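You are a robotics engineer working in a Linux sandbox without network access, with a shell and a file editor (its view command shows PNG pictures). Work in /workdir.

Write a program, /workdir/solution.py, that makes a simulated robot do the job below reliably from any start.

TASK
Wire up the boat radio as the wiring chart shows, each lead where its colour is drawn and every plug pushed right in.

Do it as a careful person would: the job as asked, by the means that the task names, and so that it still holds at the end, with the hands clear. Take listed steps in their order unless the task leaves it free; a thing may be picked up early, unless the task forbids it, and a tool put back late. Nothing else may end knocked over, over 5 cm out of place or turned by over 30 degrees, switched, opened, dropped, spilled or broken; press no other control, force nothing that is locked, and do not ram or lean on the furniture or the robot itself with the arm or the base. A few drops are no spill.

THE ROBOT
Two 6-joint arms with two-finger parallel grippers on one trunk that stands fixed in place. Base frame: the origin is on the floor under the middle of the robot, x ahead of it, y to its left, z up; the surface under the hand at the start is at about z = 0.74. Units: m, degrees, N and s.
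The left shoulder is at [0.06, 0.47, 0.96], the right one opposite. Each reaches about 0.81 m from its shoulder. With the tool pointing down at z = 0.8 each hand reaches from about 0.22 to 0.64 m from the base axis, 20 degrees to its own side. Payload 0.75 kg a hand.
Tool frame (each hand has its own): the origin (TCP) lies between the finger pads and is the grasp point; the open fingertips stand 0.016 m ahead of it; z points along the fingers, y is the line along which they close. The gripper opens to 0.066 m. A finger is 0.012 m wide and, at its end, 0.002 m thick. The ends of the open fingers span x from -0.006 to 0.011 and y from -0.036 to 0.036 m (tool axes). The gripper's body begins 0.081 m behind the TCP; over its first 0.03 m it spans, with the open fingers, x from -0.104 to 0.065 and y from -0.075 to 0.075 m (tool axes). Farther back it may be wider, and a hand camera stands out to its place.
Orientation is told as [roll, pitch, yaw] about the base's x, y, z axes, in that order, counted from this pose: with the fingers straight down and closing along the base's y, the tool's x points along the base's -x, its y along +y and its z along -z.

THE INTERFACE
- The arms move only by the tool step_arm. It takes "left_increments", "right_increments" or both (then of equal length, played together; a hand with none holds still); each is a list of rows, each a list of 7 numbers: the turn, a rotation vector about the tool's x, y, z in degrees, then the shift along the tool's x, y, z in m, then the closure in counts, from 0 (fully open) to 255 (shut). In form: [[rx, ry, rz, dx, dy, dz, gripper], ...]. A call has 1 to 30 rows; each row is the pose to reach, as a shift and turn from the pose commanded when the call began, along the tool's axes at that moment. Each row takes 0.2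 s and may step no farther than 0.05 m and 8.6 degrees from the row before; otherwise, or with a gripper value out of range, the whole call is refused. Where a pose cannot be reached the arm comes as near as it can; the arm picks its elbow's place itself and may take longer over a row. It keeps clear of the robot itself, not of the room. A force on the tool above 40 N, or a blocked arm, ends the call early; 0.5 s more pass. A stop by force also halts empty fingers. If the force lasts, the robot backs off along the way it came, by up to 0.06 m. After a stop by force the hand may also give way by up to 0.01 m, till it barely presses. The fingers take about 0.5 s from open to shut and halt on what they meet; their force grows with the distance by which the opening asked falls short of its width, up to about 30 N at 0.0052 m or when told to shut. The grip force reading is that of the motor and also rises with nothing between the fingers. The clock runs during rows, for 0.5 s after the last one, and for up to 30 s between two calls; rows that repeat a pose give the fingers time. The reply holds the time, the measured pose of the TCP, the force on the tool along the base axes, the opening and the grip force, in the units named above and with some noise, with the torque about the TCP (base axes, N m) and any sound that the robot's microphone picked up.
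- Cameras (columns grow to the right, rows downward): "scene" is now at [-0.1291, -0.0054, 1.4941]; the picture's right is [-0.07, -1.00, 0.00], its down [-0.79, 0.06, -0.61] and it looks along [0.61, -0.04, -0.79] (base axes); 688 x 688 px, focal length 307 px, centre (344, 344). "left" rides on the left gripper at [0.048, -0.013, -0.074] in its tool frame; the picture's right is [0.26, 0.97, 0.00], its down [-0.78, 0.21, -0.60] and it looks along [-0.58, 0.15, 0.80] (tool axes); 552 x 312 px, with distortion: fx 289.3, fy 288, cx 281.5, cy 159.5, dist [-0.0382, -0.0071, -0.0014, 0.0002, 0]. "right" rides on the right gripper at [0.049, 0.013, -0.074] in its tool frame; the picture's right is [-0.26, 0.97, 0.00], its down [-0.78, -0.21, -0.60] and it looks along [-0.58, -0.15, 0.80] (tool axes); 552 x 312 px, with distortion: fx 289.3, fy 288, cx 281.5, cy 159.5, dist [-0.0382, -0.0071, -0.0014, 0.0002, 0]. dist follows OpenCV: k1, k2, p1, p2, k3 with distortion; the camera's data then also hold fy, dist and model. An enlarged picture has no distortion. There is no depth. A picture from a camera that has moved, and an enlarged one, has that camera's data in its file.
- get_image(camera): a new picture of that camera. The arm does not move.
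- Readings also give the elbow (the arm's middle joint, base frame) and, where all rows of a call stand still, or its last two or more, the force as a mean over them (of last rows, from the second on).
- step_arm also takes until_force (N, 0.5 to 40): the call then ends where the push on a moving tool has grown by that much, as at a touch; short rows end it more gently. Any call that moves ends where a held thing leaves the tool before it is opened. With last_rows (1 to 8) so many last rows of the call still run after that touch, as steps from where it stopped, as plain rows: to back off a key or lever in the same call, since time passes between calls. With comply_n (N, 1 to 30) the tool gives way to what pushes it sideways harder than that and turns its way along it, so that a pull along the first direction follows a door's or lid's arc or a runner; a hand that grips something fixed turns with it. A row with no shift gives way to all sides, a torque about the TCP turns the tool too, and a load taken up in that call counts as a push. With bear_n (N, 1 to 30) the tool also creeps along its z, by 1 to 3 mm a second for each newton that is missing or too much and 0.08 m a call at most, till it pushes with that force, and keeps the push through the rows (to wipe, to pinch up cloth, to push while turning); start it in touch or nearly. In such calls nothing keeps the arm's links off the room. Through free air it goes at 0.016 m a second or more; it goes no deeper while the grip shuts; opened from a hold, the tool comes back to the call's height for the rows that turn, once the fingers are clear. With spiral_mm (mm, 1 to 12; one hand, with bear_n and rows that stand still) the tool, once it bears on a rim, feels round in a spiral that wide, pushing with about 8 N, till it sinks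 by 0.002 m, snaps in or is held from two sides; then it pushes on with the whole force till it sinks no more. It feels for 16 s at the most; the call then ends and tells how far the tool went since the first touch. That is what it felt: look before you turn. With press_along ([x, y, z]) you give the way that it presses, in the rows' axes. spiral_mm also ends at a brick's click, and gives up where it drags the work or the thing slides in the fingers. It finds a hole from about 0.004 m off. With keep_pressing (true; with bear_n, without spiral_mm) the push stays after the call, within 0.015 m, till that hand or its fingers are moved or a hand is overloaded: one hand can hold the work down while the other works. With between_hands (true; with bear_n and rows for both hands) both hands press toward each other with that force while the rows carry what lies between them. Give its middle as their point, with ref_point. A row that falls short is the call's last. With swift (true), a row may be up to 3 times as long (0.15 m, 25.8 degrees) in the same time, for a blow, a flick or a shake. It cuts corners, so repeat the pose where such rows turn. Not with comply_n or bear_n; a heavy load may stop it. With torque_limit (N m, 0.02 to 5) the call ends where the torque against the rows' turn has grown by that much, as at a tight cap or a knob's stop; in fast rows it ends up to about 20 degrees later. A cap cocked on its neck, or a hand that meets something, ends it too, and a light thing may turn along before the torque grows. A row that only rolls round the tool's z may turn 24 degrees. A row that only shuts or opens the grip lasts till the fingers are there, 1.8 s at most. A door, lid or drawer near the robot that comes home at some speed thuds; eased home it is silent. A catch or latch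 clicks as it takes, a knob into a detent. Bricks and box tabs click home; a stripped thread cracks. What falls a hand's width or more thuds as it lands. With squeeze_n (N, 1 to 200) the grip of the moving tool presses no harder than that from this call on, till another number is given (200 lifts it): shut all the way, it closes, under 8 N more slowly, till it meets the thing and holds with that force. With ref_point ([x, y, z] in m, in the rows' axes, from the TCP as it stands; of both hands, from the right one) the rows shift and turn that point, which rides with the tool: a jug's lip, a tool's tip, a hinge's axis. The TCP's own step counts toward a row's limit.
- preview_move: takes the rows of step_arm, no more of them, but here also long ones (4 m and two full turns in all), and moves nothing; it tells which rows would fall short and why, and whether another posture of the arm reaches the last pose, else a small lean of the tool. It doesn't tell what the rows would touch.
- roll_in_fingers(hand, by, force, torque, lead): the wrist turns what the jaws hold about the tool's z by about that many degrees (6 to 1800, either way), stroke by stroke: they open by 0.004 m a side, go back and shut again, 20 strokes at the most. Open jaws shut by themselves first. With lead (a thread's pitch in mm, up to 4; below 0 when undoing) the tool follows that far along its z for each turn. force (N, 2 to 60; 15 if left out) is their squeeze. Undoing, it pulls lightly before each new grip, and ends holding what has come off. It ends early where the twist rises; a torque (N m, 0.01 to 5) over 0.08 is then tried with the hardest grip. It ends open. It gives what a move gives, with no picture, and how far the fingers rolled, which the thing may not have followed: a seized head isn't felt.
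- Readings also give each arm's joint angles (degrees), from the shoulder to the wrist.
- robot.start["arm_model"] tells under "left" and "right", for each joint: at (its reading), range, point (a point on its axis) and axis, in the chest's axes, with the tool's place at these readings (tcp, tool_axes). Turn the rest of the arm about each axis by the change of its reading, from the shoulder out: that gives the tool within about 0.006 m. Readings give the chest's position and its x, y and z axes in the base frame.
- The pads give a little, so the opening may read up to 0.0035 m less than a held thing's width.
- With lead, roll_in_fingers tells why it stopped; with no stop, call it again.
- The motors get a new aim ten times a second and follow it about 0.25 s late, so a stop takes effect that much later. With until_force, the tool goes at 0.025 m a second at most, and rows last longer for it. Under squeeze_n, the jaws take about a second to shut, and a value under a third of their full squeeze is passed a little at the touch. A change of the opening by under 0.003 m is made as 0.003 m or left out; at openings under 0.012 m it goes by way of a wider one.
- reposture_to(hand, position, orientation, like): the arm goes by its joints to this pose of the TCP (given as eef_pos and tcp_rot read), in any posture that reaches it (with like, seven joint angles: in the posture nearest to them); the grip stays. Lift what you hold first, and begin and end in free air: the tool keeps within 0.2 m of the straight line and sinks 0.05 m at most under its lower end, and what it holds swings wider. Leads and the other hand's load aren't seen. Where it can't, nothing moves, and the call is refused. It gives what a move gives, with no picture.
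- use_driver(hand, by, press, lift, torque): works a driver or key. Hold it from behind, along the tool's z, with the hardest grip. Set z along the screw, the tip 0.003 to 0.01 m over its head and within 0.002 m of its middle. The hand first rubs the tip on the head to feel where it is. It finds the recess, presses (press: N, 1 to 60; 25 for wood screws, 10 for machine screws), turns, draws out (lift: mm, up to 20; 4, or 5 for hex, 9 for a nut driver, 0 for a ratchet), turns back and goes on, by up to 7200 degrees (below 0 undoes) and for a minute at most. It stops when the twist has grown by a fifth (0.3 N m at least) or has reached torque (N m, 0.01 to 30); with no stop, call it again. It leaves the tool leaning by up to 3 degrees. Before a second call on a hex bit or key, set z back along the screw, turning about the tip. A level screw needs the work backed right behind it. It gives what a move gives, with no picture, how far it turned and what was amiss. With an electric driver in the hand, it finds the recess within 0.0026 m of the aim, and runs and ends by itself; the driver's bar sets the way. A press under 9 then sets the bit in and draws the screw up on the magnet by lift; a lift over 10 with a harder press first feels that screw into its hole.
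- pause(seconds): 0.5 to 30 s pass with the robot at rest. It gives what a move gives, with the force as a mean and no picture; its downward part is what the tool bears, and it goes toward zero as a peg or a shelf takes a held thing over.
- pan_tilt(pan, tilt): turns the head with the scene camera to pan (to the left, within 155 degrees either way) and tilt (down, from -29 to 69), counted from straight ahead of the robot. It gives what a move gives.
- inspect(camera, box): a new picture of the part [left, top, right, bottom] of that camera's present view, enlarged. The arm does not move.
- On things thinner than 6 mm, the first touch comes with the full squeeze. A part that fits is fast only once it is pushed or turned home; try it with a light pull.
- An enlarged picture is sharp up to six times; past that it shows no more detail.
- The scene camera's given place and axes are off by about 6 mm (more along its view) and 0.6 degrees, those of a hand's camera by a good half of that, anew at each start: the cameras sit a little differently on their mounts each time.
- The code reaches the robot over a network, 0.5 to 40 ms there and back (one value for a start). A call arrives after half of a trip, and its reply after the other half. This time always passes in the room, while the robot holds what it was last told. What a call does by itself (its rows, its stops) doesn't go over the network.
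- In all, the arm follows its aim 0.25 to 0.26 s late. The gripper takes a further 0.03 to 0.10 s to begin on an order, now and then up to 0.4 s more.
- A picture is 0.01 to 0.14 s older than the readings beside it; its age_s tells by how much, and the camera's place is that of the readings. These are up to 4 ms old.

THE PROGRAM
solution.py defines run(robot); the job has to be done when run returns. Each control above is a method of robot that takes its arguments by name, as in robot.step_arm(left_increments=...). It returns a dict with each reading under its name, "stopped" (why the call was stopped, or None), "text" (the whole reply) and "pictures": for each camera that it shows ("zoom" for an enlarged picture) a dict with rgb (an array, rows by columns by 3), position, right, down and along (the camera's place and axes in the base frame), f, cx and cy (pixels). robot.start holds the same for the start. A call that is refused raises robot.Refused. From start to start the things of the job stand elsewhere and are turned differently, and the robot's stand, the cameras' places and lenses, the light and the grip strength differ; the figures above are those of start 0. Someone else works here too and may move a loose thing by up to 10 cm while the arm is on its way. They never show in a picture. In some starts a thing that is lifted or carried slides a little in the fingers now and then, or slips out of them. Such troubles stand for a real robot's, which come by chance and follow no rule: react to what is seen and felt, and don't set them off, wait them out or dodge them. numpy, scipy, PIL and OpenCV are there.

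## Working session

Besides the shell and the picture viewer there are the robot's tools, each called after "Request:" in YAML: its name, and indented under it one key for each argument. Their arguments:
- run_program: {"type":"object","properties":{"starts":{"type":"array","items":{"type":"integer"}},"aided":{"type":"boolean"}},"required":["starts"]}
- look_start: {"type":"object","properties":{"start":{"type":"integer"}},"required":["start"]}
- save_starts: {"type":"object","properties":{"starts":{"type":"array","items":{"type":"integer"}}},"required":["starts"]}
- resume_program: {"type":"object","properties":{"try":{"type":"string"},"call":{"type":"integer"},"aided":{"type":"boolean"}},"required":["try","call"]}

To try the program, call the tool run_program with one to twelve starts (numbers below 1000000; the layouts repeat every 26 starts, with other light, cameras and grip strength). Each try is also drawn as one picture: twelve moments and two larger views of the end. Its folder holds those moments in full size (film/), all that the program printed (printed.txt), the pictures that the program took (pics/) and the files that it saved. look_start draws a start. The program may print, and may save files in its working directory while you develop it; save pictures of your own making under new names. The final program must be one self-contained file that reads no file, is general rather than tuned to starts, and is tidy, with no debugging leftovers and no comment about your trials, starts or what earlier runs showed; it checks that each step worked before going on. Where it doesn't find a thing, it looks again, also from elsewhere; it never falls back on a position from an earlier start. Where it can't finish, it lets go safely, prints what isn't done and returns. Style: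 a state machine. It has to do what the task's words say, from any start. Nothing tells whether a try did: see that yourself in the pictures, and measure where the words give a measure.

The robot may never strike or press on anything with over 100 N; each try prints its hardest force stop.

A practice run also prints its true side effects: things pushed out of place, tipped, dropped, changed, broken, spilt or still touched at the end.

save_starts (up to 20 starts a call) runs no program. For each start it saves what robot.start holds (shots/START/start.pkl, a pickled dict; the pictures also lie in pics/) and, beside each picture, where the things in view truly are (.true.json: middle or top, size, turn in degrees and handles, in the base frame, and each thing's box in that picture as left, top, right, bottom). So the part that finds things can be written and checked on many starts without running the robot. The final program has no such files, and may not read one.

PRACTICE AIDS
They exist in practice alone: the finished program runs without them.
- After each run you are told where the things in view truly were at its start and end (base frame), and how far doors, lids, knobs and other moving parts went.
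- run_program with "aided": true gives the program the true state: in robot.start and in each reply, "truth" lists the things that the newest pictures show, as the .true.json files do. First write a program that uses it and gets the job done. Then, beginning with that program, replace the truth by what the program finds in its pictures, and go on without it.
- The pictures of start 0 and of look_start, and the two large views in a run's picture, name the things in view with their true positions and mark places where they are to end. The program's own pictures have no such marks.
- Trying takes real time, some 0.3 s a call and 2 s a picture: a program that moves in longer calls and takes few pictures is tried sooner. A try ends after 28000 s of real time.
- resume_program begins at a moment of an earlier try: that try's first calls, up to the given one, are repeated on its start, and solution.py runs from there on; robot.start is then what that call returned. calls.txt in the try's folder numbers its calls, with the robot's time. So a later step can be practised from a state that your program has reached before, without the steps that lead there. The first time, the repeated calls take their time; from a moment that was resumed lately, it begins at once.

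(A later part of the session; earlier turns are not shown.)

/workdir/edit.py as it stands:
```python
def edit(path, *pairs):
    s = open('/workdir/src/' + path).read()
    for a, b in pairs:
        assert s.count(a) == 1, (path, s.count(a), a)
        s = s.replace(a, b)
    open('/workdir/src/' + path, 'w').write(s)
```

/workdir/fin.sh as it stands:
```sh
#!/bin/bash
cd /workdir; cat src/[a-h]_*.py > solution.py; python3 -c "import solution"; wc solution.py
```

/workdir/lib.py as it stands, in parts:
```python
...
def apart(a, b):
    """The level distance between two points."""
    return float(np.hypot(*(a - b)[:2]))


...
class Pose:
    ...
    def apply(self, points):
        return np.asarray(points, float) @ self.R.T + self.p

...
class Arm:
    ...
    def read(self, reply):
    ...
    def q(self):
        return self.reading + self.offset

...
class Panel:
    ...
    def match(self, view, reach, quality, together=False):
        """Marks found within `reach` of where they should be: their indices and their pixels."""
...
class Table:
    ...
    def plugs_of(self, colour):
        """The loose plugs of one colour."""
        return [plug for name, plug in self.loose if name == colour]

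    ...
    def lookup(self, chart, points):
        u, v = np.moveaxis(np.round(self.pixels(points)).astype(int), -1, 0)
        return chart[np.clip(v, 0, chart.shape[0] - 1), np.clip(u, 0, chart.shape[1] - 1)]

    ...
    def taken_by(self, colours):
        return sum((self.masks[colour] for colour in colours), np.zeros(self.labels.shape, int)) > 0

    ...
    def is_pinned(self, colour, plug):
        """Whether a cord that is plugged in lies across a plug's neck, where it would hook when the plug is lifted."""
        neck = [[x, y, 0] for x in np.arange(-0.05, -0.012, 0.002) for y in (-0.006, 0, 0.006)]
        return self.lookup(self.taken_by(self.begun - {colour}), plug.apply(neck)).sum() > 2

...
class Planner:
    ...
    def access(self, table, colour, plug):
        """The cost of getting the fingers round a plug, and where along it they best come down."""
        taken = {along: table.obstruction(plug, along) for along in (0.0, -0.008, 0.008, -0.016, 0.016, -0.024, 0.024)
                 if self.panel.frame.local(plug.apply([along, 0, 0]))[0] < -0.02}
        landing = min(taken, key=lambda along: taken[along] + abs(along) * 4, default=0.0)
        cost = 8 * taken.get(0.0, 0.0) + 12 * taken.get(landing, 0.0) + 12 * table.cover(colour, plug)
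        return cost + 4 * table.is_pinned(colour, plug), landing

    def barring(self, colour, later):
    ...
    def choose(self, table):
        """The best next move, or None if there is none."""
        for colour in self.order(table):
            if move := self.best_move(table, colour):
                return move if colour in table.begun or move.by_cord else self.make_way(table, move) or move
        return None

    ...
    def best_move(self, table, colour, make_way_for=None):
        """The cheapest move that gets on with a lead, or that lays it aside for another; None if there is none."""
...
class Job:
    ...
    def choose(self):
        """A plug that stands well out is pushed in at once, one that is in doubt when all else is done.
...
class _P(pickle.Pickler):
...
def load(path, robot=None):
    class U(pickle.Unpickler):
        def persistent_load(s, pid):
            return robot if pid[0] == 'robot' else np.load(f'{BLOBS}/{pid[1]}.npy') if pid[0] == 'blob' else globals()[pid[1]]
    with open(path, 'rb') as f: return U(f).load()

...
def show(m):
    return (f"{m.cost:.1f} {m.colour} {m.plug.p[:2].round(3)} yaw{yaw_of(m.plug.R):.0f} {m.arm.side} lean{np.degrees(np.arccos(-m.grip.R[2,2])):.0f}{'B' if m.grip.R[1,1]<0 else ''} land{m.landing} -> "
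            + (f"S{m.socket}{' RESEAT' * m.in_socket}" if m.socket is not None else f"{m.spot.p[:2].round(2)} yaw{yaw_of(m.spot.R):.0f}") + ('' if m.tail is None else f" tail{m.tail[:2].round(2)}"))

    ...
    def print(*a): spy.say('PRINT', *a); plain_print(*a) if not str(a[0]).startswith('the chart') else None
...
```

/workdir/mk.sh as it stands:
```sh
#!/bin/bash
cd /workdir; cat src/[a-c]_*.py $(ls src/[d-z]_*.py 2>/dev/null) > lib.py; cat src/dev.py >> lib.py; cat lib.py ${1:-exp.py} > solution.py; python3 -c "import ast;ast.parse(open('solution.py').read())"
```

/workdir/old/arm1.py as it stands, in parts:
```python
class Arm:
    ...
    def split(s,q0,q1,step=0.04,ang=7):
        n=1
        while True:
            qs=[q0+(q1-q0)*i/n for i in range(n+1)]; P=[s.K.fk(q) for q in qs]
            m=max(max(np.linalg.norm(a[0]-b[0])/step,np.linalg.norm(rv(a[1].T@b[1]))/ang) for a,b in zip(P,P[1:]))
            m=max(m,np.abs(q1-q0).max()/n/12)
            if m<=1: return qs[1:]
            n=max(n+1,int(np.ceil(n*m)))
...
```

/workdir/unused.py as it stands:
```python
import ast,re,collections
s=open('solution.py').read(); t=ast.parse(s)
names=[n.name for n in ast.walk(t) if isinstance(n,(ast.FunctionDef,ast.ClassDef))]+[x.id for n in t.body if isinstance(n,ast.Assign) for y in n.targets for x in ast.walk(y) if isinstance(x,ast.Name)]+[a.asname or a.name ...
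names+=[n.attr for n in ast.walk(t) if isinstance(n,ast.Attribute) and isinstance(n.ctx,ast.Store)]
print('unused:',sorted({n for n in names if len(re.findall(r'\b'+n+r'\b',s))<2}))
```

View /workdir/v/h21.png

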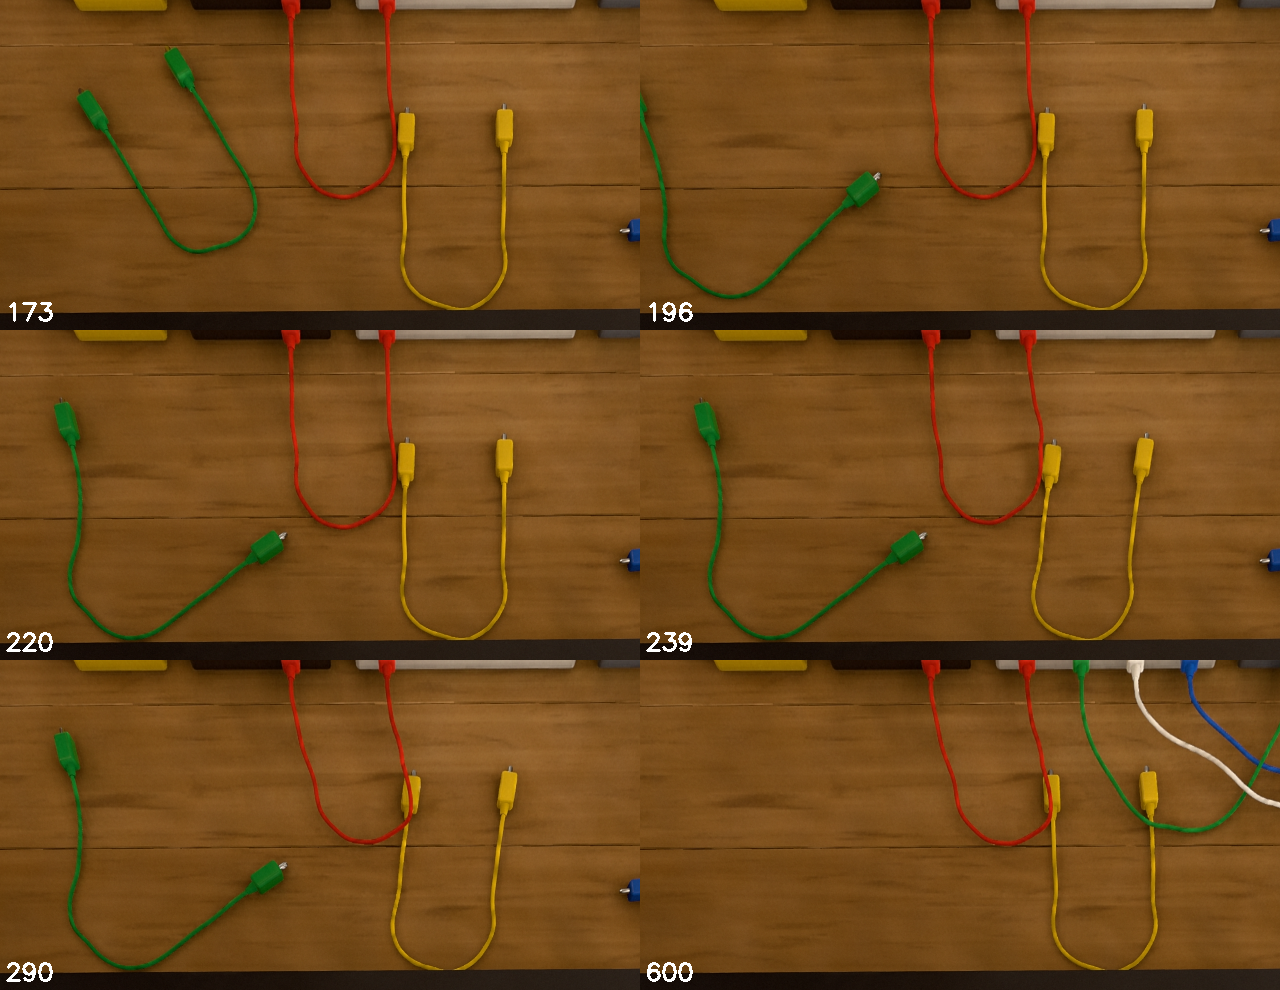

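```bash
cd /workdir && sed -n 110,195p src/e_table.py
```

```text
                around = cv2.dilate(inside, disc(5).astype(bool).astype(np.uint8)) - cv2.dilate(inside, np.ones((3, 3)))
                window = np.s_[v + 8:v + 113, u + 8:u + 113]
                score = (cv2.matchTemplate(own[window] - bare[window], np.float32(inside / inside.sum()), cv2.TM_CCORR)
                         - cv2.matchTemplate(own[window], np.float32(around / around.sum()), cv2.TM_CCORR))
                _, best, _, (du, dv) = cv2.minMaxLoc(score)
                place = self.grid[v, u] - self.frame.R @ [dv - 10, du - 10, 0] * self.STEP
                guesses.append((best, Pose(place, heading(yaw))))
            found.append(max(guesses, key=lambda guess: guess[0]))
        plugs = []
        for score, guess in sorted(found, key=lambda guess: -guess[0]):
            if score > 0.35 and all(np.linalg.norm(guess.p - other.p) > 0.015 for other in plugs):
                plug, share = fit_plug(self.best_view(guess.p), colour, guess, [0.002, 0.002, 0.0005, 2, 2, 6], 0.003)
                plug = plug if share > 0.5 else guess
                plugs.append(Pose([*plug.p[:2], PLUG_Z], heading(yaw_of(plug.R))))
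        return plugs

    def is_filled(self, seat, colour, tried):
        """Whether a plug of this colour hides a socket's hole; where one was put in, cords may hide part of it."""
        hole = [[PLUG_HALF[0], y, z] for y in (-0.002, 0, 0.002) for z in (-0.002, 0, 0.002)]
        top = [[x, y, PLUG_HALF[2]] for x in np.linspace(-0.012, 0.008, 6) for y in np.linspace(-0.006, 0.006, 5)]
        view, wood, own = self.best_view(seat.p), self.wood[int(self.pixels(seat.p)[0])], COLOURS.index(colour)
        hole, top = (classify(view.sample(seat.apply([points]))[0], wood) for points in (hole, top))
        if tried:
            return np.mean(hole >= 0) > 0.6 and np.mean(top == own) > 0.3
        return np.mean(hole == own) > 0.75 and np.mean(top == own) > 0.7

    def gap_at(self, seat, colour):
        """How far a plug looks to be out of its seat, at whichever of its ends that is more."""
        view = self.best_view(seat.p)
        plug, _ = fit_plug(view, colour, seat, [0.003, 0.0005, 0.0004, 8, 1.5, 1.5], 0.005)
        home, out, seen = (view.project(pose.apply([[0.015, 0, 0], [-0.015, 0, 0]]) + np.outer((0.008, 0), UP))
                           for pose in (seat, seat.ahead(-0.001), plug))
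        return max(0.001 * ((seen - home) * (out - home)).sum(1) / ((out - home) ** 2).sum(1)) - GAP_BIAS[colour]

    def taken_by(self, colours):
        return sum((self.masks[colour] for colour in colours), np.zeros(self.labels.shape, int)) > 0

    def room(self, colour):
        """For each point of the map, how far it is from the leads of the other colours."""
        return cv2.distanceTransform(np.uint8(~self.taken_by(set(COLOURS) - {colour})), cv2.DIST_L2, 3) * self.STEP

    def lying_on(self, colour):
        """The colours of the leads that cross over this one and so cut it in two on the map."""
        count, parts, stats, _ = cv2.connectedComponentsWithStats(np.uint8(self.labels == COLOURS.index(colour)))
        beside = sum((cv2.distanceTransform((parts != k).astype(np.uint8), cv2.DIST_L2, 3) < 13).astype(int)
                     for k in range(1, count) if stats[k, cv2.CC_STAT_AREA] > 80)
        return {name for name, mask in self.masks.items() if name != colour and np.sum(mask & (beside > 1)) > 25}

    def along_cord(self, colour):
        """Poses like a lying plug's at places on a lead's cord where it is free of the other leads."""
        own = np.uint8(self.masks[colour])
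        depth = cv2.distanceTransform(own, cv2.DIST_L2, 3)
        plain = (cv2.dilate(depth, np.ones((31, 31))) < 5.5) & (self.room(colour) > 0.018)
        middles = (depth == cv2.dilate(depth, np.ones((3, 3)))) & (depth > 0) & plain
        poses = []
        for v, u in np.argwhere(middles[12:-12, 12:-12]) + 12:
            near = np.argwhere(own[v - 12:v + 13, u - 12:u + 13]) - 12
            spread, axes = np.linalg.eigh(np.cov(near.T))
            if spread[1] > 30 > 6 * spread[0] and all(apart(self.grid[v, u], pose.p) > 0.02 for pose in poses):
                way = self.frame.R[:, :2] @ axes[:, 1]
                place = meet_plane(self.eye, self.grid[v, u] - self.eye, (TABLE_Z + CORD_RADIUS) * UP, UP)
                poses.append(Pose([*place[:2], PLUG_Z], heading(np.degrees(np.arctan2(way[1], way[0])))))
        return poses

    def obstruction(self, plug, along):
        """The share of the fingers' way, at this spot along a plug, that cords on the table or in the air take up."""
        low = [[along + x, side * y, z] for x in np.linspace(-0.012, 0.008, 11) for side in (-1, 1)
               for y in (0.010, 0.013, 0.016, 0.019) for z in (-0.005, 0.002, 0.010)]
        high = [[along + x, y, z] for x in np.linspace(-0.03, 0.01, 9) for y in np.linspace(-0.026, 0.026, 14)
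                for z in (0.022, 0.032)]
        seated = (np.abs(plug.local(self.stiff)[:, :2] - [along - 0.012, 0]) < [0.028, 0.036]).all(1)
        beside = cv2.dilate(self.silhouette(plug, [0, 0], self.labels.shape), np.ones((5, 5))) == 0
        return float(np.mean(self.lookup(self.taken_by(COLOURS) & beside, plug.apply(low)))
                     + 1.5 * np.mean(self.lookup(self.hanging & beside, plug.apply(high))) + 0.12 * seated.sum())

    def is_pinned(self, colour, plug):
        """Whether a cord that is plugged in lies across a plug's neck, where it would hook when the plug is lifted."""
        neck = [[x, y, 0] for x in np.arange(-0.05, -0.012, 0.002) for y in (-0.006, 0, 0.006)]
        return self.lookup(self.taken_by(self.begun - {colour}), plug.apply(neck)).sum() > 2

    def cover(self, colour, plug):
        """The share of a plug that other leads hide."""
        inside = cv2.erode(self.silhouette(plug, [0, 0], self.labels.shape), np.ones((3, 3))) > 0
        return float(np.sum(self.taken_by(set(COLOURS) - {colour}) & inside) / max(inside.sum(), 1))
```

```bash
cd /workdir && python3 - <<'E'
from edit import edit
edit('e_table.py',
('''    def cover(self, colour, plug):
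''','''    def is_flanked(self, colour, plug):
        """Whether a cord that is plugged in runs so close along a plug that the fingers would pinch it too."""
        between = [[x, y, -0.003] for x in np.arange(-0.014, 0.009, 0.002) for y in np.arange(-0.015, 0.016, 0.002)]
        return self.lookup(self.taken_by(self.begun - {colour}), plug.apply(between)).sum() > 3

    def cover(self, colour, plug):
'''))
E
./mk.sh; ./fin.sh; cat > t42.py <<'E'
import sys,glob,re,os; sys.path.insert(0,'.')
from lib import *
from multiprocessing import Pool
def one(r):
    L=open(r+'/trace.txt').read().split('\n'); out=[]; n=0
    for i,l in enumerate(L):
        m=re.match(r'\s*(\d+)\s+\S+ take (\S+) (\w+) \[\s*(\S+)\s+(\S+)\s*\]',l)
        if not m or 'RESEAT' in l or not os.path.exists(f'{r}/ck_{m[1]}.pkl'): continue
        try: T=load(f'{r}/ck_{m[1]}.pkl').table
        except Exception as e: continue
        p=np.array([float(m[4]),float(m[5].strip(']')),0]); plugs=T.plugs_of(m[3])
        if not plugs: continue
        plug=min(plugs,key=lambda q:apart(q.p,p)); n+=1
        j=next((k for k in range(i,len(L)) if ' survey' in L[k]),len(L))
        ev=[x[12:75] for x in L[i:j] if 'PRINT' in x]
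        fl=T.is_flanked(m[3],plug)
        if fl or any('stopped in' in e for e in ev): out.append(f"{r[5:]} {m[1]} {m[3]} cost {m[2]} flanked={fl} pinned={T.is_pinned(m[3],plug)} begun={m[3] in T.begun} {ev}")
    return n,out
if __name__=='__main__':
    rs=[os.path.dirname(f) for f in sorted(glob.glob('runs/0[34]*/trace.txt'))]
    with Pool(4) as p: res=p.map(one,rs)
    print(len(rs),sum(n for n,_ in res))
    for _,o in res:
        for l in o: print(l)
E
python3 t42.py
```

```text
 1887 11795 98528 solution.py
68 993
030_start161 311 green cost 13.5 flanked=False pinned=True begun=True ['PRINT lay_down: the right arm was stopped: stopped in row 5 (ri']
046_start60029 220 yellow cost 4.5 flanked=True pinned=False begun=False ['PRINT hoist: the left arm was stopped: stopped in row 8 (left h']
046_start60029 268 yellow cost 5.9 flanked=True pinned=False begun=False ['PRINT hoist: the left arm was stopped: stopped in row 11 (left ']
046_start60029 600 yellow cost 10.2 flanked=True pinned=True begun=False ['PRINT hoist: the left arm was stopped: stopped in row 11 (left ']
046_start60029 622 yellow cost 12.9 flanked=True pinned=True begun=False ['PRINT take: the yellow plug sits badly in the fingers']
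```

```bash
cd /workdir && python3 - <<'E'
from edit import edit
edit('g_plan.py',
('''        return cost + 4 * table.is_pinned(colour, plug), landing
''','''        return cost + 4 * table.is_pinned(colour, plug) + 12 * table.is_flanked(colour, plug), landing
'''))
E
./mk.sh; ./fin.sh; cat > t43.py <<'E'
import sys; sys.path.insert(0,'.')
from lib import *
for n in (220,268,290,600,622):
    job=load(f'runs/046_start60029/ck_{n}.pkl'); m=job.planner.choose(job.table); print(n,show(m),'CORD'*m.by_cord)
    m=job.planner.best_move(job.table,'yellow'); print('    yellow:',show(m),'CORD'*m.by_cord)
E
python3 t43.py
```

```text
 1887 11800 98566 solution.py
220 7.1 yellow [ 0.402 -0.084] yaw0 right lean20 land0.0 -> [0.3 0. ] yaw55 tail[ 0.44 -0.27] 
    yellow: 7.1 yellow [ 0.402 -0.084] yaw0 right lean20 land0.0 -> [0.3 0. ] yaw55 tail[ 0.44 -0.27] 
268 8.6 yellow [ 0.403 -0.083] yaw-9 right lean20 land0.0 -> [0.3 0. ] yaw55 tail[ 0.44 -0.27] 
    yellow: 8.6 yellow [ 0.403 -0.083] yaw-9 right lean20 land0.0 -> [0.3 0. ] yaw55 tail[ 0.44 -0.27] 
290 1.0 blue [ 0.436 -0.413] yaw-43 right lean30 land0.0 -> S6 tail[ 0.4 -0.4] 
    yellow: 9.8 yellow [ 0.399 -0.087] yaw-9 right lean40 land0.0 -> [0.37 0.15] yaw55 tail[ 0.3  -0.12] 
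600 12.7 yellow [ 0.399 -0.088] yaw5 right lean40 land0.0 -> [0.33 0.15] yaw55 tail[ 0.3  -0.15] 
    yellow: 12.7 yellow [ 0.399 -0.088] yaw5 right lean40 land0.0 -> [0.33 0.15] yaw55 tail[ 0.3  -0.15] 
622 14.0 yellow [ 0.401 -0.091] yaw-3 right lean40 land0.0 -> [0.33 0.15] yaw55 tail[ 0.3  -0.15] 
    yellow: 14.0 yellow [ 0.401 -0.091] yaw-3 right lean40 land0.0 -> [0.33 0.15] yaw55 tail[ 0.3  -0.15] 
```

```bash
cd /workdir && ./fin.sh && python3 unused.py; awk 'length>120{print FILENAME": "FNR}' solution.py; md5sum solution.py; mkdir -p old/v10 && cp -r src/* old/v10/ && cp solution.py old/v10/final_solution.py; python3 -c "
print([(n,n%26) for n in (70221,70247,70273,70284,70311,70338,70365,70392,70419,70446,70473,70500)])"
```

```text
 1887 11800 98566 solution.py
unused: ['__matmul__']
43c9cfa4a3a0659dbe54039f50e51306  solution.py
[(70221, 21), (70247, 21), (70273, 21), (70284, 6), (70311, 7), (70338, 8), (70365, 9), (70392, 10), (70419, 11), (70446, 12), (70473, 13), (70500, 14)]
```

Request:
run_program:
  starts: [70221,70247,70273,70284,70311,70338,70365,70392,70419,70446,70473,70500]

```text
start 70221: the program ran to its end; ended at 1026 s after 636 calls; force stops 0; side effects: none; picture: runs/047_start70221/film.png
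truly, at the start (base frame, m): yellow radio lead middle [0.284, -0.04, 0.744]; yellow radio plug middle [0.392, 0.009, 0.748], turned -89.0 degrees; yellow radio plug middle [0.396, -0.089, 0.748], turned -90.0 degrees; red radio lead middle [0.275, 0.148, 0.744]; red radio plug middle [0.397, 0.155, 0.748], turned -111.0 degrees; red radio plug middle [0.359, 0.065, 0.748], turned -110.0 degrees; green radio lead middle [0.343, 0.224, 0.743]; green radio plug middle [0.416, 0.324, 0.748], turned -58.0 degrees; green radio plug middle [0.458, 0.237, 0.748], turned -59.0 degrees; white radio lead middle [0.264, -0.308, 0.743]; white radio plug middle [0.349, -0.223, 0.748], turned -69.0 degrees; white radio plug middle [0.384, -0.312, 0.748], turned -69.0 degrees; blue radio lead middle [0.299, -0.041, 0.744]; blue radio plug middle [0.419, -0.046, 0.748], turned -117.0 degrees; blue radio plug middle [0.376, -0.133, 0.748], turned -115.0 degrees
truly, at the end (base frame, m): yellow radio lead middle [0.398, 0.242, 0.76]; yellow radio plug middle [0.505, 0.295, 0.78], turned -90.0 degrees; yellow radio plug middle [0.505, 0.19, 0.78], turned -90.0 degrees; red radio lead middle [0.397, 0.072, 0.76]; red radio plug middle [0.505, 0.12, 0.78], turned -90.0 degrees; red radio plug middle [0.505, 0.028, 0.78], turned -90.0 degrees; green radio lead middle [0.406, -0.124, 0.76]; green radio plug middle [0.505, -0.024, 0.78], turned -73.0 degrees; green radio plug middle [0.505, -0.225, 0.78], turned -90.0 degrees; white radio lead middle [0.415, -0.2, 0.765]; white radio plug middle [0.505, -0.325, 0.78], turned 90.0 degrees; white radio plug middle [0.505, -0.076, 0.78], turned -90.0 degrees; blue radio lead middle [0.433, -0.273, 0.762]; blue radio plug middle [0.505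, -0.42, 0.78], turned 90.0 degrees; blue radio plug middle [0.505, -0.128, 0.78], turned -90.0 degrees
the chart shows, from left to right: yellow, yellow, red, red, green, white, blue, green, white, blue
take: the blue plug sits badly in the fingers
take: the blue plug sits badly in the fingers
done: all ten plugs are right in

start 70247: the program ran to its end; ended at 1300 s after 816 calls; force stops 0; side effects: none; picture: runs/047_start70247/film.png
truly, at the start (base frame, m): yellow radio lead middle [0.284, -0.04, 0.744]; yellow radio plug middle [0.392, 0.009, 0.748], turned -89.0 degrees; yellow radio plug middle [0.396, -0.089, 0.748], turned -90.0 degrees; red radio lead middle [0.275, 0.148, 0.744]; red radio plug middle [0.397, 0.155, 0.748], turned -111.0 degrees; red radio plug middle [0.359, 0.065, 0.748], turned -110.0 degrees; green radio lead middle [0.343, 0.224, 0.743]; green radio plug middle [0.416, 0.324, 0.748], turned -58.0 degrees; green radio plug middle [0.458, 0.237, 0.748], turned -59.0 degrees; white radio lead middle [0.264, -0.308, 0.743]; white radio plug middle [0.349, -0.223, 0.748], turned -69.0 degrees; white radio plug middle [0.384, -0.312, 0.748], turned -69.0 degrees; blue radio lead middle [0.299, -0.041, 0.744]; blue radio plug middle [0.419, -0.046, 0.748], turned -117.0 degrees; blue radio plug middle [0.376, -0.133, 0.748], turned -115.0 degrees; wiring chart middle [0.751, -0.002, 0.948], turned -88.0 degrees
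truly, at the end (base frame, m): yellow radio lead middle [0.397, 0.24, 0.767]; yellow radio plug middle [0.505, 0.19, 0.78], turned -78.0 degrees; yellow radio plug middle [0.505, 0.295, 0.78], turned 90.0 degrees; red radio lead middle [0.397, 0.075, 0.76]; red radio plug middle [0.505, 0.12, 0.78], turned -90.0 degrees; red radio plug middle [0.505, 0.028, 0.78], turned -90.0 degrees; green radio lead middle [0.405, -0.122, 0.764]; green radio plug middle [0.505, -0.225, 0.78], turned -99.0 degrees; green radio plug middle [0.505, -0.024, 0.78], turned 90.0 degrees; white radio lead middle [0.415, -0.206, 0.782]; white radio plug middle [0.505, -0.325, 0.78], turned 90.0 degrees; white radio plug middle [0.505, -0.076, 0.78], turned -90.0 degrees; blue radio lead middle [0.429, -0.276, 0.774]; blue radio plug middle [0.505, -0.42, 0.78], turned 90.0 degrees; blue radio plug middle [0.505, -0.128, 0.78], turned -90.0 degrees
the chart shows, from left to right: yellow, yellow, red, red, green, white, blue, green, white, blue
done: all ten plugs are right in

start 70273: the program ran to its end; ended at 1164 s after 725 calls; force stops 0; side effects: none; picture: runs/047_start70273/film.png
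truly, at the start (base frame, m): yellow radio lead middle [0.284, -0.04, 0.744]; yellow radio plug middle [0.392, 0.009, 0.748], turned -89.0 degrees; yellow radio plug middle [0.396, -0.089, 0.748], turned -90.0 degrees; red radio lead middle [0.275, 0.148, 0.744]; red radio plug middle [0.397, 0.155, 0.748], turned -111.0 degrees; red radio plug middle [0.359, 0.065, 0.748], turned -110.0 degrees; green radio lead middle [0.343, 0.224, 0.743]; green radio plug middle [0.416, 0.324, 0.748], turned -58.0 degrees; green radio plug middle [0.458, 0.237, 0.748], turned -59.0 degrees; white radio lead middle [0.264, -0.308, 0.743]; white radio plug middle [0.349, -0.223, 0.748], turned -69.0 degrees; white radio plug middle [0.384, -0.312, 0.748], turned -69.0 degrees; blue radio lead middle [0.299, -0.041, 0.744]; blue radio plug middle [0.419, -0.046, 0.748], turned -117.0 degrees; blue radio plug middle [0.376, -0.133, 0.748], turned -115.0 degrees; wiring chart middle [0.751, -0.002, 0.948], turned -88.0 degrees
truly, at the end (base frame, m): yellow radio lead middle [0.398, 0.243, 0.763]; yellow radio plug middle [0.505, 0.19, 0.78], turned 90.0 degrees; yellow radio plug middle [0.505, 0.295, 0.78], turned 90.0 degrees; red radio lead middle [0.397, 0.075, 0.76]; red radio plug middle [0.505, 0.12, 0.78], turned -90.0 degrees; red radio plug middle [0.505, 0.028, 0.78], turned -90.0 degrees; green radio lead middle [0.406, -0.131, 0.77]; green radio plug middle [0.505, -0.225, 0.78], turned 90.0 degrees; green radio plug middle [0.505, -0.024, 0.78], turned -90.0 degrees; white radio lead middle [0.413, -0.201, 0.771]; white radio plug middle [0.505, -0.325, 0.78], turned 90.0 degrees; white radio plug middle [0.505, -0.076, 0.78], turned 90.0 degrees; blue radio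 lead middle [0.43, -0.276, 0.771]; blue radio plug middle [0.505, -0.42, 0.78], turned 90.0 degrees; blue radio plug middle [0.505, -0.128, 0.78], turned -90.0 degrees
the chart shows, from left to right: yellow, yellow, red, red, green, white, blue, green, white, blue
done: all ten plugs are right in

start 70284: the program ran to its end; ended at 1143 s after 681 calls; force stops 0; side effects: none; picture: runs/047_start70284/film.png
truly, at the start (base frame, m): yellow radio lead middle [0.344, -0.065, 0.743]; yellow radio plug middle [0.458, -0.027, 0.748], turned -96.0 degrees; yellow radio plug middle [0.449, -0.123, 0.748], turned -96.0 degrees; red radio lead middle [0.329, 0.071, 0.743]; red radio plug middle [0.443, 0.106, 0.748], turned -96.0 degrees; red radio plug middle [0.432, 0.011, 0.748], turned -96.0 degrees; green radio lead middle [0.363, 0.238, 0.743]; green radio plug middle [0.48, 0.263, 0.748], turned -102.0 degrees; green radio plug middle [0.46, 0.169, 0.748], turned -102.0 degrees; white radio lead middle [0.27, -0.274, 0.743]; white radio plug middle [0.373, -0.213, 0.748], turned -83.0 degrees; white radio plug middle [0.385, -0.308, 0.748], turned -83.0 degrees; blue radio lead middle [0.244, -0.161, 0.743]; blue radio plug middle [0.31, -0.062, 0.748], turned -57.0 degrees; blue radio plug middle [0.362, -0.142, 0.748], turned -57.0 degrees
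truly, at the end (base frame, m): yellow radio lead middle [0.398, 0.246, 0.771]; yellow radio plug middle [0.505, 0.19, 0.78], turned -90.0 degrees; yellow radio plug middle [0.505, 0.295, 0.78], turned 90.0 degrees; red radio lead middle [0.397, 0.075, 0.76]; red radio plug middle [0.505, 0.12, 0.78], turned -90.0 degrees; red radio plug middle [0.505, 0.028, 0.78], turned -90.0 degrees; green radio lead middle [0.407, -0.131, 0.764]; green radio plug middle [0.505, -0.225, 0.78], turned 90.0 degrees; green radio plug middle [0.505, -0.024, 0.78], turned -90.0 degrees; white radio lead middle [0.414, -0.2, 0.765]; white radio plug middle [0.505, -0.325, 0.78], turned 90.0 degrees; white radio plug middle [0.505, -0.076, 0.78], turned 90.0 degrees; blue radio lead middle [0.428, -0.274, 0.767]; blue radio plug middle [0.505, -0.128, 0.78], turned -90.0 degrees; blue radio plug middle [0.505, -0.42, 0.78], turned -90.0 degrees
the chart shows, from left to right: yellow, yellow, red, red, green, white, blue, green, white, blue
done: all ten plugs are right in

start 70311: the program ran to its end; ended at 1073 s after 660 calls; force stops 0; side effects: none; picture: runs/047_start70311/film.png
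truly, at the start (base frame, m): yellow radio lead middle [0.356, -0.044, 0.743]; yellow radio plug middle [0.463, 0.012, 0.748], turned -87.0 degrees; yellow radio plug middle [0.468, -0.083, 0.748], turned -87.0 degrees; red radio lead middle [0.302, 0.049, 0.744]; red radio plug middle [0.423, 0.058, 0.748], turned -109.0 degrees; red radio plug middle [0.388, -0.032, 0.748], turned -109.0 degrees; green radio lead middle [0.36, 0.235, 0.743]; green radio plug middle [0.443, 0.321, 0.748], turned -68.0 degrees; green radio plug middle [0.48, 0.232, 0.748], turned -68.0 degrees; white radio lead middle [0.315, -0.412, 0.743]; white radio plug middle [0.38, -0.311, 0.748], turned -56.0 degrees; white radio plug middle [0.433, -0.391, 0.748], turned -56.0 degrees; blue radio lead middle [0.343, -0.262, 0.743]; blue radio plug middle [0.427, -0.18, 0.748], turned -67.0 degrees; blue radio plug middle [0.464, -0.268, 0.748], turned -67.0 degrees
truly, at the end (base frame, m): yellow radio lead middle [0.398, 0.243, 0.771]; yellow radio plug middle [0.505, 0.295, 0.78], turned -90.0 degrees; yellow radio plug middle [0.505, 0.19, 0.78], turned 90.0 degrees; red radio lead middle [0.397, 0.08, 0.77]; red radio plug middle [0.505, 0.028, 0.78], turned -90.0 degrees; red radio plug middle [0.505, 0.12, 0.78], turned 90.0 degrees; green radio lead middle [0.406, -0.124, 0.76]; green radio plug middle [0.505, -0.024, 0.78], turned -85.0 degrees; green radio plug middle [0.505, -0.225, 0.78], turned -90.0 degrees; white radio lead middle [0.415, -0.206, 0.777]; white radio plug middle [0.505, -0.325, 0.78], turned 90.0 degrees; white radio plug middle [0.505, -0.076, 0.78], turned -90.0 degrees; blue radio lead middle [0.43, -0.274, 0.761]; blue radio plug middle [0.505,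 -0.128, 0.78], turned -90.0 degrees; blue radio plug middle [0.505, -0.42, 0.78], turned -90.0 degrees
the chart shows, from left to right: yellow, yellow, red, red, green, white, blue, green, white, blue
done: all ten plugs are right in

start 70338: the program ran to its end; ended at 1103 s after 682 calls; force stops 0; side effects: none; picture: runs/047_start70338/film.png
truly, at the start (base frame, m): yellow radio lead middle [0.305, -0.087, 0.743]; yellow radio plug middle [0.387, 0.001, 0.748], turned -67.0 degrees; yellow radio plug middle [0.425, -0.087, 0.748], turned -66.0 degrees; red radio lead middle [0.347, 0.069, 0.743]; red radio plug middle [0.456, 0.119, 0.748], turned -89.0 degrees; red radio plug middle [0.458, 0.023, 0.748], turned -89.0 degrees; green radio lead middle [0.298, 0.351, 0.743]; green radio plug middle [0.414, 0.321, 0.748], turned -128.0 degrees; green radio plug middle [0.355, 0.245, 0.748], turned -128.0 degrees; white radio lead middle [0.355, -0.368, 0.743]; white radio plug middle [0.45, -0.295, 0.748], turned -76.0 degrees; white radio plug middle [0.474, -0.388, 0.748], turned -76.0 degrees; blue radio lead middle [0.257, -0.251, 0.743]; blue radio plug middle [0.324, -0.152, 0.748], turned -58.0 degrees; blue radio plug middle [0.375, -0.233, 0.748], turned -58.0 degrees
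truly, at the end (base frame, m): yellow radio lead middle [0.403, 0.249, 0.776]; yellow radio plug middle [0.505, 0.19, 0.78], turned -90.0 degrees; yellow radio plug middle [0.505, 0.295, 0.78], turned 23.0 degrees; red radio lead middle [0.402, 0.077, 0.776]; red radio plug middle [0.505, 0.028, 0.78], turned -90.0 degrees; red radio plug middle [0.505, 0.12, 0.78], turned -23.0 degrees; green radio lead middle [0.408, -0.13, 0.769]; green radio plug middle [0.505, -0.225, 0.78], turned 122.0 degrees; green radio plug middle [0.505, -0.024, 0.78], turned -90.0 degrees; white radio lead middle [0.415, -0.205, 0.775]; white radio plug middle [0.505, -0.076, 0.78], turned 90.0 degrees; white radio plug middle [0.505, -0.325, 0.78], turned -90.0 degrees; blue radio lead middle [0.43, -0.276, 0.781]; blue radio plug middle [0.505, -0.42, 0.78], turned 90.0 degrees; blue radio plug middle [0.505, -0.128, 0.78], turned -90.0 degrees
the chart shows, from left to right: yellow, yellow, red, red, green, white, blue, green, white, blue
done: all ten plugs are right in

start 70365: the program ran to its end; ended at 1037 s after 645 calls; force stops 0; side effects: none; picture: runs/047_start70365/film.png
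truly, at the start (base frame, m): yellow radio lead middle [0.292, 0.031, 0.744]; yellow radio plug middle [0.391, 0.099, 0.748], turned -79.0 degrees; yellow radio plug middle [0.409, 0.004, 0.748], turned -79.0 degrees; red radio lead middle [0.297, -0.014, 0.743]; red radio plug middle [0.396, 0.054, 0.748], turned -79.0 degrees; red radio plug middle [0.414, -0.04, 0.748], turned -79.0 degrees; green radio lead middle [0.3, 0.224, 0.743]; green radio plug middle [0.358, 0.329, 0.748], turned -52.0 degrees; green radio plug middle [0.416, 0.253, 0.748], turned -52.0 degrees; white radio lead middle [0.276, -0.276, 0.744]; white radio plug middle [0.391, -0.307, 0.748], turned -133.0 degrees; white radio plug middle [0.33, -0.387, 0.748], turned -128.0 degrees; blue radio lead middle [0.328, -0.227, 0.743]; blue radio plug middle [0.395, -0.128, 0.748], turned -58.0 degrees; blue radio plug middle [0.446, -0.209, 0.748], turned -58.0 degrees; wiring chart middle [0.748, -0.111, 0.948], turned -96.0 degrees
truly, at the end (base frame, m): yellow radio lead middle [0.405, 0.237, 0.775]; yellow radio plug middle [0.505, 0.19, 0.78], turned -90.0 degrees; yellow radio plug middle [0.505, 0.295, 0.78], turned -44.0 degrees; red radio lead middle [0.397, 0.075, 0.76]; red radio plug middle [0.505, 0.12, 0.78], turned -90.0 degrees; red radio plug middle [0.505, 0.028, 0.78], turned -90.0 degrees; green radio lead middle [0.405, -0.126, 0.765]; green radio plug middle [0.505, -0.225, 0.78], turned 90.0 degrees; green radio plug middle [0.505, -0.024, 0.78], turned 90.0 degrees; white radio lead middle [0.416, -0.204, 0.763]; white radio plug middle [0.505, -0.076, 0.78], turned 90.0 degrees; white radio plug middle [0.505, -0.325, 0.78], turned -90.0 degrees; blue radio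 lead middle [0.43, -0.274, 0.762]; blue radio plug middle [0.505, -0.128, 0.78], turned -90.0 degrees; blue radio plug middle [0.505, -0.42, 0.78], turned -90.0 degrees
the chart shows, from left to right: yellow, yellow, red, red, green, white, blue, green, white, blue
done: all ten plugs are right in

start 70392: the program ran to its end; ended at 1075 s after 674 calls; force stops 0; side effects: none; picture: runs/047_start70392/film.png
truly, at the start (base frame, m): yellow radio lead middle [0.313, -0.06, 0.743]; yellow radio plug middle [0.416, 0.001, 0.748], turned -83.0 degrees; yellow radio plug middle [0.427, -0.094, 0.748], turned -83.0 degrees; red radio lead middle [0.34, 0.141, 0.743]; red radio plug middle [0.458, 0.147, 0.748], turned -108.0 degrees; red radio plug middle [0.428, 0.058, 0.748], turned -111.0 degrees; green radio lead middle [0.355, 0.251, 0.744]; green radio plug middle [0.428, 0.343, 0.748], turned -59.0 degrees; green radio plug middle [0.476, 0.261, 0.748], turned -65.0 degrees; white radio lead middle [0.319, -0.396, 0.743]; white radio plug middle [0.422, -0.335, 0.748], turned -83.0 degrees; white radio plug middle [0.434, -0.43, 0.748], turned -83.0 degrees; blue radio lead middle [0.353, -0.274, 0.743]; blue radio plug middle [0.423, -0.177, 0.748], turned -59.0 degrees; blue radio plug middle [0.472, -0.26, 0.748], turned -59.0 degrees
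truly, at the end (base frame, m): yellow radio lead middle [0.398, 0.246, 0.771]; yellow radio plug middle [0.505, 0.19, 0.78], turned -90.0 degrees; yellow radio plug middle [0.505, 0.295, 0.78], turned 90.0 degrees; red radio lead middle [0.398, 0.075, 0.771]; red radio plug middle [0.505, 0.028, 0.78], turned -90.0 degrees; red radio plug middle [0.505, 0.12, 0.78], turned 90.0 degrees; green radio lead middle [0.406, -0.124, 0.76]; green radio plug middle [0.505, -0.024, 0.78], turned -83.0 degrees; green radio plug middle [0.505, -0.225, 0.78], turned -90.0 degrees; white radio lead middle [0.414, -0.2, 0.766]; white radio plug middle [0.505, -0.325, 0.78], turned 90.0 degrees; white radio plug middle [0.505, -0.076, 0.78], turned 90.0 degrees; blue radio lead middle [0.431, -0.276, 0.782]; blue radio plug middle [0.505, -0.42, 0.78], turned 90.0 degrees; blue radio plug middle [0.505, -0.128, 0.78], turned -90.0 degrees
the chart shows, from left to right: yellow, yellow, red, red, green, white, blue, green, white, blue
done: all ten plugs are right in

start 70419: the program ran to its end; ended at 967 s after 598 calls; force stops 0; side effects: none; picture: runs/047_start70419/film.png
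truly, at the start (base frame, m): yellow radio lead middle [0.301, -0.098, 0.743]; yellow radio plug middle [0.389, -0.018, 0.748], turned -71.0 degrees; yellow radio plug middle [0.42, -0.109, 0.748], turned -71.0 degrees; red radio lead middle [0.309, 0.08, 0.743]; red radio plug middle [0.411, 0.142, 0.748], turned -82.0 degrees; red radio plug middle [0.424, 0.047, 0.748], turned -82.0 degrees; green radio lead middle [0.295, 0.319, 0.743]; green radio plug middle [0.414, 0.33, 0.748], turned -108.0 degrees; green radio plug middle [0.384, 0.239, 0.748], turned -108.0 degrees; white radio lead middle [0.286, -0.402, 0.743]; white radio plug middle [0.354, -0.304, 0.748], turned -59.0 degrees; white radio plug middle [0.404, -0.386, 0.748], turned -59.0 degrees; blue radio lead middle [0.308, -0.237, 0.743]; blue radio plug middle [0.399, -0.159, 0.748], turned -73.0 degrees; blue radio plug middle [0.427, -0.251, 0.748], turned -73.0 degrees
truly, at the end (base frame, m): yellow radio lead middle [0.402, 0.247, 0.776]; yellow radio plug middle [0.505, 0.19, 0.78], turned -90.0 degrees; yellow radio plug middle [0.505, 0.295, 0.78], turned 89.0 degrees; red radio lead middle [0.402, 0.076, 0.776]; red radio plug middle [0.505, 0.028, 0.78], turned -90.0 degrees; red radio plug middle [0.505, 0.12, 0.78], turned 82.0 degrees; green radio lead middle [0.408, -0.129, 0.785]; green radio plug middle [0.505, -0.024, 0.78], turned 90.0 degrees; green radio plug middle [0.505, -0.225, 0.78], turned -85.0 degrees; white radio lead middle [0.416, -0.206, 0.768]; white radio plug middle [0.505, -0.325, 0.78], turned 90.0 degrees; white radio plug middle [0.505, -0.076, 0.78], turned -90.0 degrees; blue radio lead middle [0.429, -0.275, 0.77]; blue radio plug middle [0.505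, -0.42, 0.78], turned 90.0 degrees; blue radio plug middle [0.505, -0.128, 0.78], turned -90.0 degrees
the chart shows, from left to right: yellow, yellow, red, red, green, white, blue, green, white, blue
take: the green plug sits badly in the fingers
done: all ten plugs are right in

start 70446: the program ran to its end; ended at 921 s after 574 calls; force stops 0; side effects: none; picture: runs/047_start70446/film.png
truly, at the start (base frame, m): yellow radio lead middle [0.306, 0.0, 0.744]; yellow radio plug middle [0.423, 0.021, 0.748], turned -104.0 degrees; yellow radio plug middle [0.404, -0.07, 0.748], turned -102.0 degrees; red radio lead middle [0.295, 0.046, 0.744]; red radio plug middle [0.356, 0.15, 0.748], turned -51.0 degrees; red radio plug middle [0.408, 0.077, 0.748], turned -53.0 degrees; green radio lead middle [0.288, 0.312, 0.743]; green radio plug middle [0.403, 0.347, 0.748], turned -97.0 degrees; green radio plug middle [0.391, 0.251, 0.748], turned -97.0 degrees; white radio lead middle [0.292, -0.275, 0.744]; white radio plug middle [0.393, -0.211, 0.748], turned -83.0 degrees; white radio plug middle [0.408, -0.306, 0.748], turned -81.0 degrees; blue radio lead middle [0.344, -0.186, 0.743]; blue radio plug middle [0.448, -0.126, 0.748], turned -83.0 degrees; blue radio plug middle [0.459, -0.221, 0.748], turned -84.0 degrees
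truly, at the end (base frame, m): yellow radio lead middle [0.398, 0.242, 0.763]; yellow radio plug middle [0.505, 0.19, 0.78], turned 90.0 degrees; yellow radio plug middle [0.505, 0.295, 0.78], turned 90.0 degrees; red radio lead middle [0.397, 0.074, 0.763]; red radio plug middle [0.505, 0.028, 0.78], turned 90.0 degrees; red radio plug middle [0.505, 0.12, 0.78], turned 90.0 degrees; green radio lead middle [0.409, -0.119, 0.77]; green radio plug middle [0.505, -0.225, 0.78], turned -90.0 degrees; green radio plug middle [0.505, -0.024, 0.78], turned -76.0 degrees; white radio lead middle [0.415, -0.195, 0.776]; white radio plug middle [0.505, -0.325, 0.78], turned -90.0 degrees; white radio plug middle [0.505, -0.076, 0.78], turned 90.0 degrees; blue radio lead middle [0.429, -0.274, 0.763]; blue radio plug middle [0.505, -0.128, 0.78], turned -90.0 degrees; blue radio plug middle [0.505, -0.42, 0.78], turned -90.0 degrees
the chart shows, from left to right: yellow, yellow, red, red, green, white, blue, green, white, blue
done: all ten plugs are right in

start 70473: the program ran to its end; ended at 979 s after 597 calls; force stops 0; side effects: none; picture: runs/047_start70473/film.png
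truly, at the start (base frame, m): yellow radio lead middle [0.321, -0.044, 0.744]; yellow radio plug middle [0.422, 0.021, 0.748], turned -81.0 degrees; yellow radio plug middle [0.437, -0.074, 0.748], turned -81.0 degrees; red radio lead middle [0.361, 0.111, 0.743]; red radio plug middle [0.467, 0.167, 0.748], turned -86.0 degrees; red radio plug middle [0.474, 0.071, 0.748], turned -86.0 degrees; green radio lead middle [0.297, 0.249, 0.743]; green radio plug middle [0.365, 0.348, 0.748], turned -58.0 degrees; green radio plug middle [0.416, 0.266, 0.748], turned -58.0 degrees; white radio lead middle [0.282, -0.4, 0.743]; white radio plug middle [0.352, -0.302, 0.748], turned -59.0 degrees; white radio plug middle [0.401, -0.384, 0.748], turned -59.0 degrees; blue radio lead middle [0.343, -0.121, 0.744]; blue radio plug middle [0.462, -0.128, 0.748], turned -117.0 degrees; blue radio plug middle [0.419, -0.213, 0.748], turned -117.0 degrees
truly, at the end (base frame, m): yellow radio lead middle [0.398, 0.242, 0.763]; yellow radio plug middle [0.505, 0.19, 0.78], turned 90.0 degrees; yellow radio plug middle [0.505, 0.295, 0.78], turned 90.0 degrees; red radio lead middle [0.397, 0.073, 0.76]; red radio plug middle [0.505, 0.12, 0.78], turned -90.0 degrees; red radio plug middle [0.505, 0.028, 0.78], turned -90.0 degrees; green radio lead middle [0.406, -0.126, 0.759]; green radio plug middle [0.505, -0.024, 0.78], turned -90.0 degrees; green radio plug middle [0.505, -0.225, 0.78], turned -90.0 degrees; white radio lead middle [0.414, -0.201, 0.765]; white radio plug middle [0.505, -0.076, 0.78], turned -90.0 degrees; white radio plug middle [0.505, -0.325, 0.78], turned -90.0 degrees; blue radio lead middle [0.434, -0.275, 0.768]; blue radio plug middle [0.505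, -0.128, 0.78], turned 90.0 degrees; blue radio plug middle [0.505, -0.42, 0.78], turned -90.0 degrees
the chart shows, from left to right: yellow, yellow, red, red, green, white, blue, green, white, blue
line_up: the yellow plug sits badly in the fingers
done: all ten plugs are right in

start 70500: the program ran to its end; ended at 954 s after 600 calls; force stops 0; side effects: none; picture: runs/047_start70500/film.png
truly, at the start (base frame, m): yellow radio lead middle [0.296, -0.067, 0.743]; yellow radio plug middle [0.383, 0.015, 0.748], turned -70.0 degrees; yellow radio plug middle [0.416, -0.075, 0.748], turned -70.0 degrees; red radio lead middle [0.341, -0.001, 0.744]; red radio plug middle [0.435, 0.072, 0.748], turned -75.0 degrees; red radio plug middle [0.459, -0.021, 0.748], turned -75.0 degrees; green radio lead middle [0.372, 0.332, 0.743]; green radio plug middle [0.492, 0.331, 0.748], turned -114.0 degrees; green radio plug middle [0.452, 0.243, 0.748], turned -114.0 degrees; white radio lead middle [0.396, -0.487, 0.743]; white radio plug middle [0.476, -0.398, 0.748], turned -65.0 degrees; white radio plug middle [0.516, -0.485, 0.748], turned -65.0 degrees; blue radio lead middle [0.297, -0.209, 0.743]; blue radio plug middle [0.384, -0.126, 0.748], turned -70.0 degrees; blue radio plug middle [0.417, -0.216, 0.748], turned -70.0 degrees
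truly, at the end (base frame, m): yellow radio lead middle [0.398, 0.244, 0.76]; yellow radio plug middle [0.505, 0.295, 0.78], turned -90.0 degrees; yellow radio plug middle [0.505, 0.19, 0.78], turned -90.0 degrees; red radio lead middle [0.397, 0.075, 0.76]; red radio plug middle [0.505, 0.12, 0.78], turned -90.0 degrees; red radio plug middle [0.505, 0.028, 0.78], turned -90.0 degrees; green radio lead middle [0.406, -0.125, 0.759]; green radio plug middle [0.505, -0.024, 0.78], turned -90.0 degrees; green radio plug middle [0.505, -0.225, 0.78], turned -90.0 degrees; white radio lead middle [0.417, -0.206, 0.774]; white radio plug middle [0.505, -0.325, 0.78], turned 90.0 degrees; white radio plug middle [0.505, -0.076, 0.78], turned -90.0 degrees; blue radio lead middle [0.429, -0.274, 0.763]; blue radio plug middle [0.505, -0.128, 0.78], turned -90.0 degrees; blue radio plug middle [0.505, -0.42, 0.78], turned -90.0 degrees
the chart shows, from left to right: yellow, yellow, red, red, green, white, blue, green, white, blue
done: all ten plugs are right in
```

```bash
cd /workdir && md5sum solution.py && python3 -c "
import cv2,glob,numpy as np
f=sorted(glob.glob('runs/047_start70338/pics/*_zoom.png'))[-3:]
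cv2.imwrite('v/e70338.png',np.hstack([cv2.imread(x)[:400] for x in f]))
print([(n,n%26) for n in (80615,80642,80669,80696,80723,80750,80778,80805,80832,80859,80860,80887)])"
```

```text
43c9cfa4a3a0659dbe54039f50e51306  solution.py
[(80615, 15), (80642, 16), (80669, 17), (80696, 18), (80723, 19), (80750, 20), (80778, 22), (80805, 23), (80832, 24), (80859, 25), (80860, 0), (80887, 1)]
```

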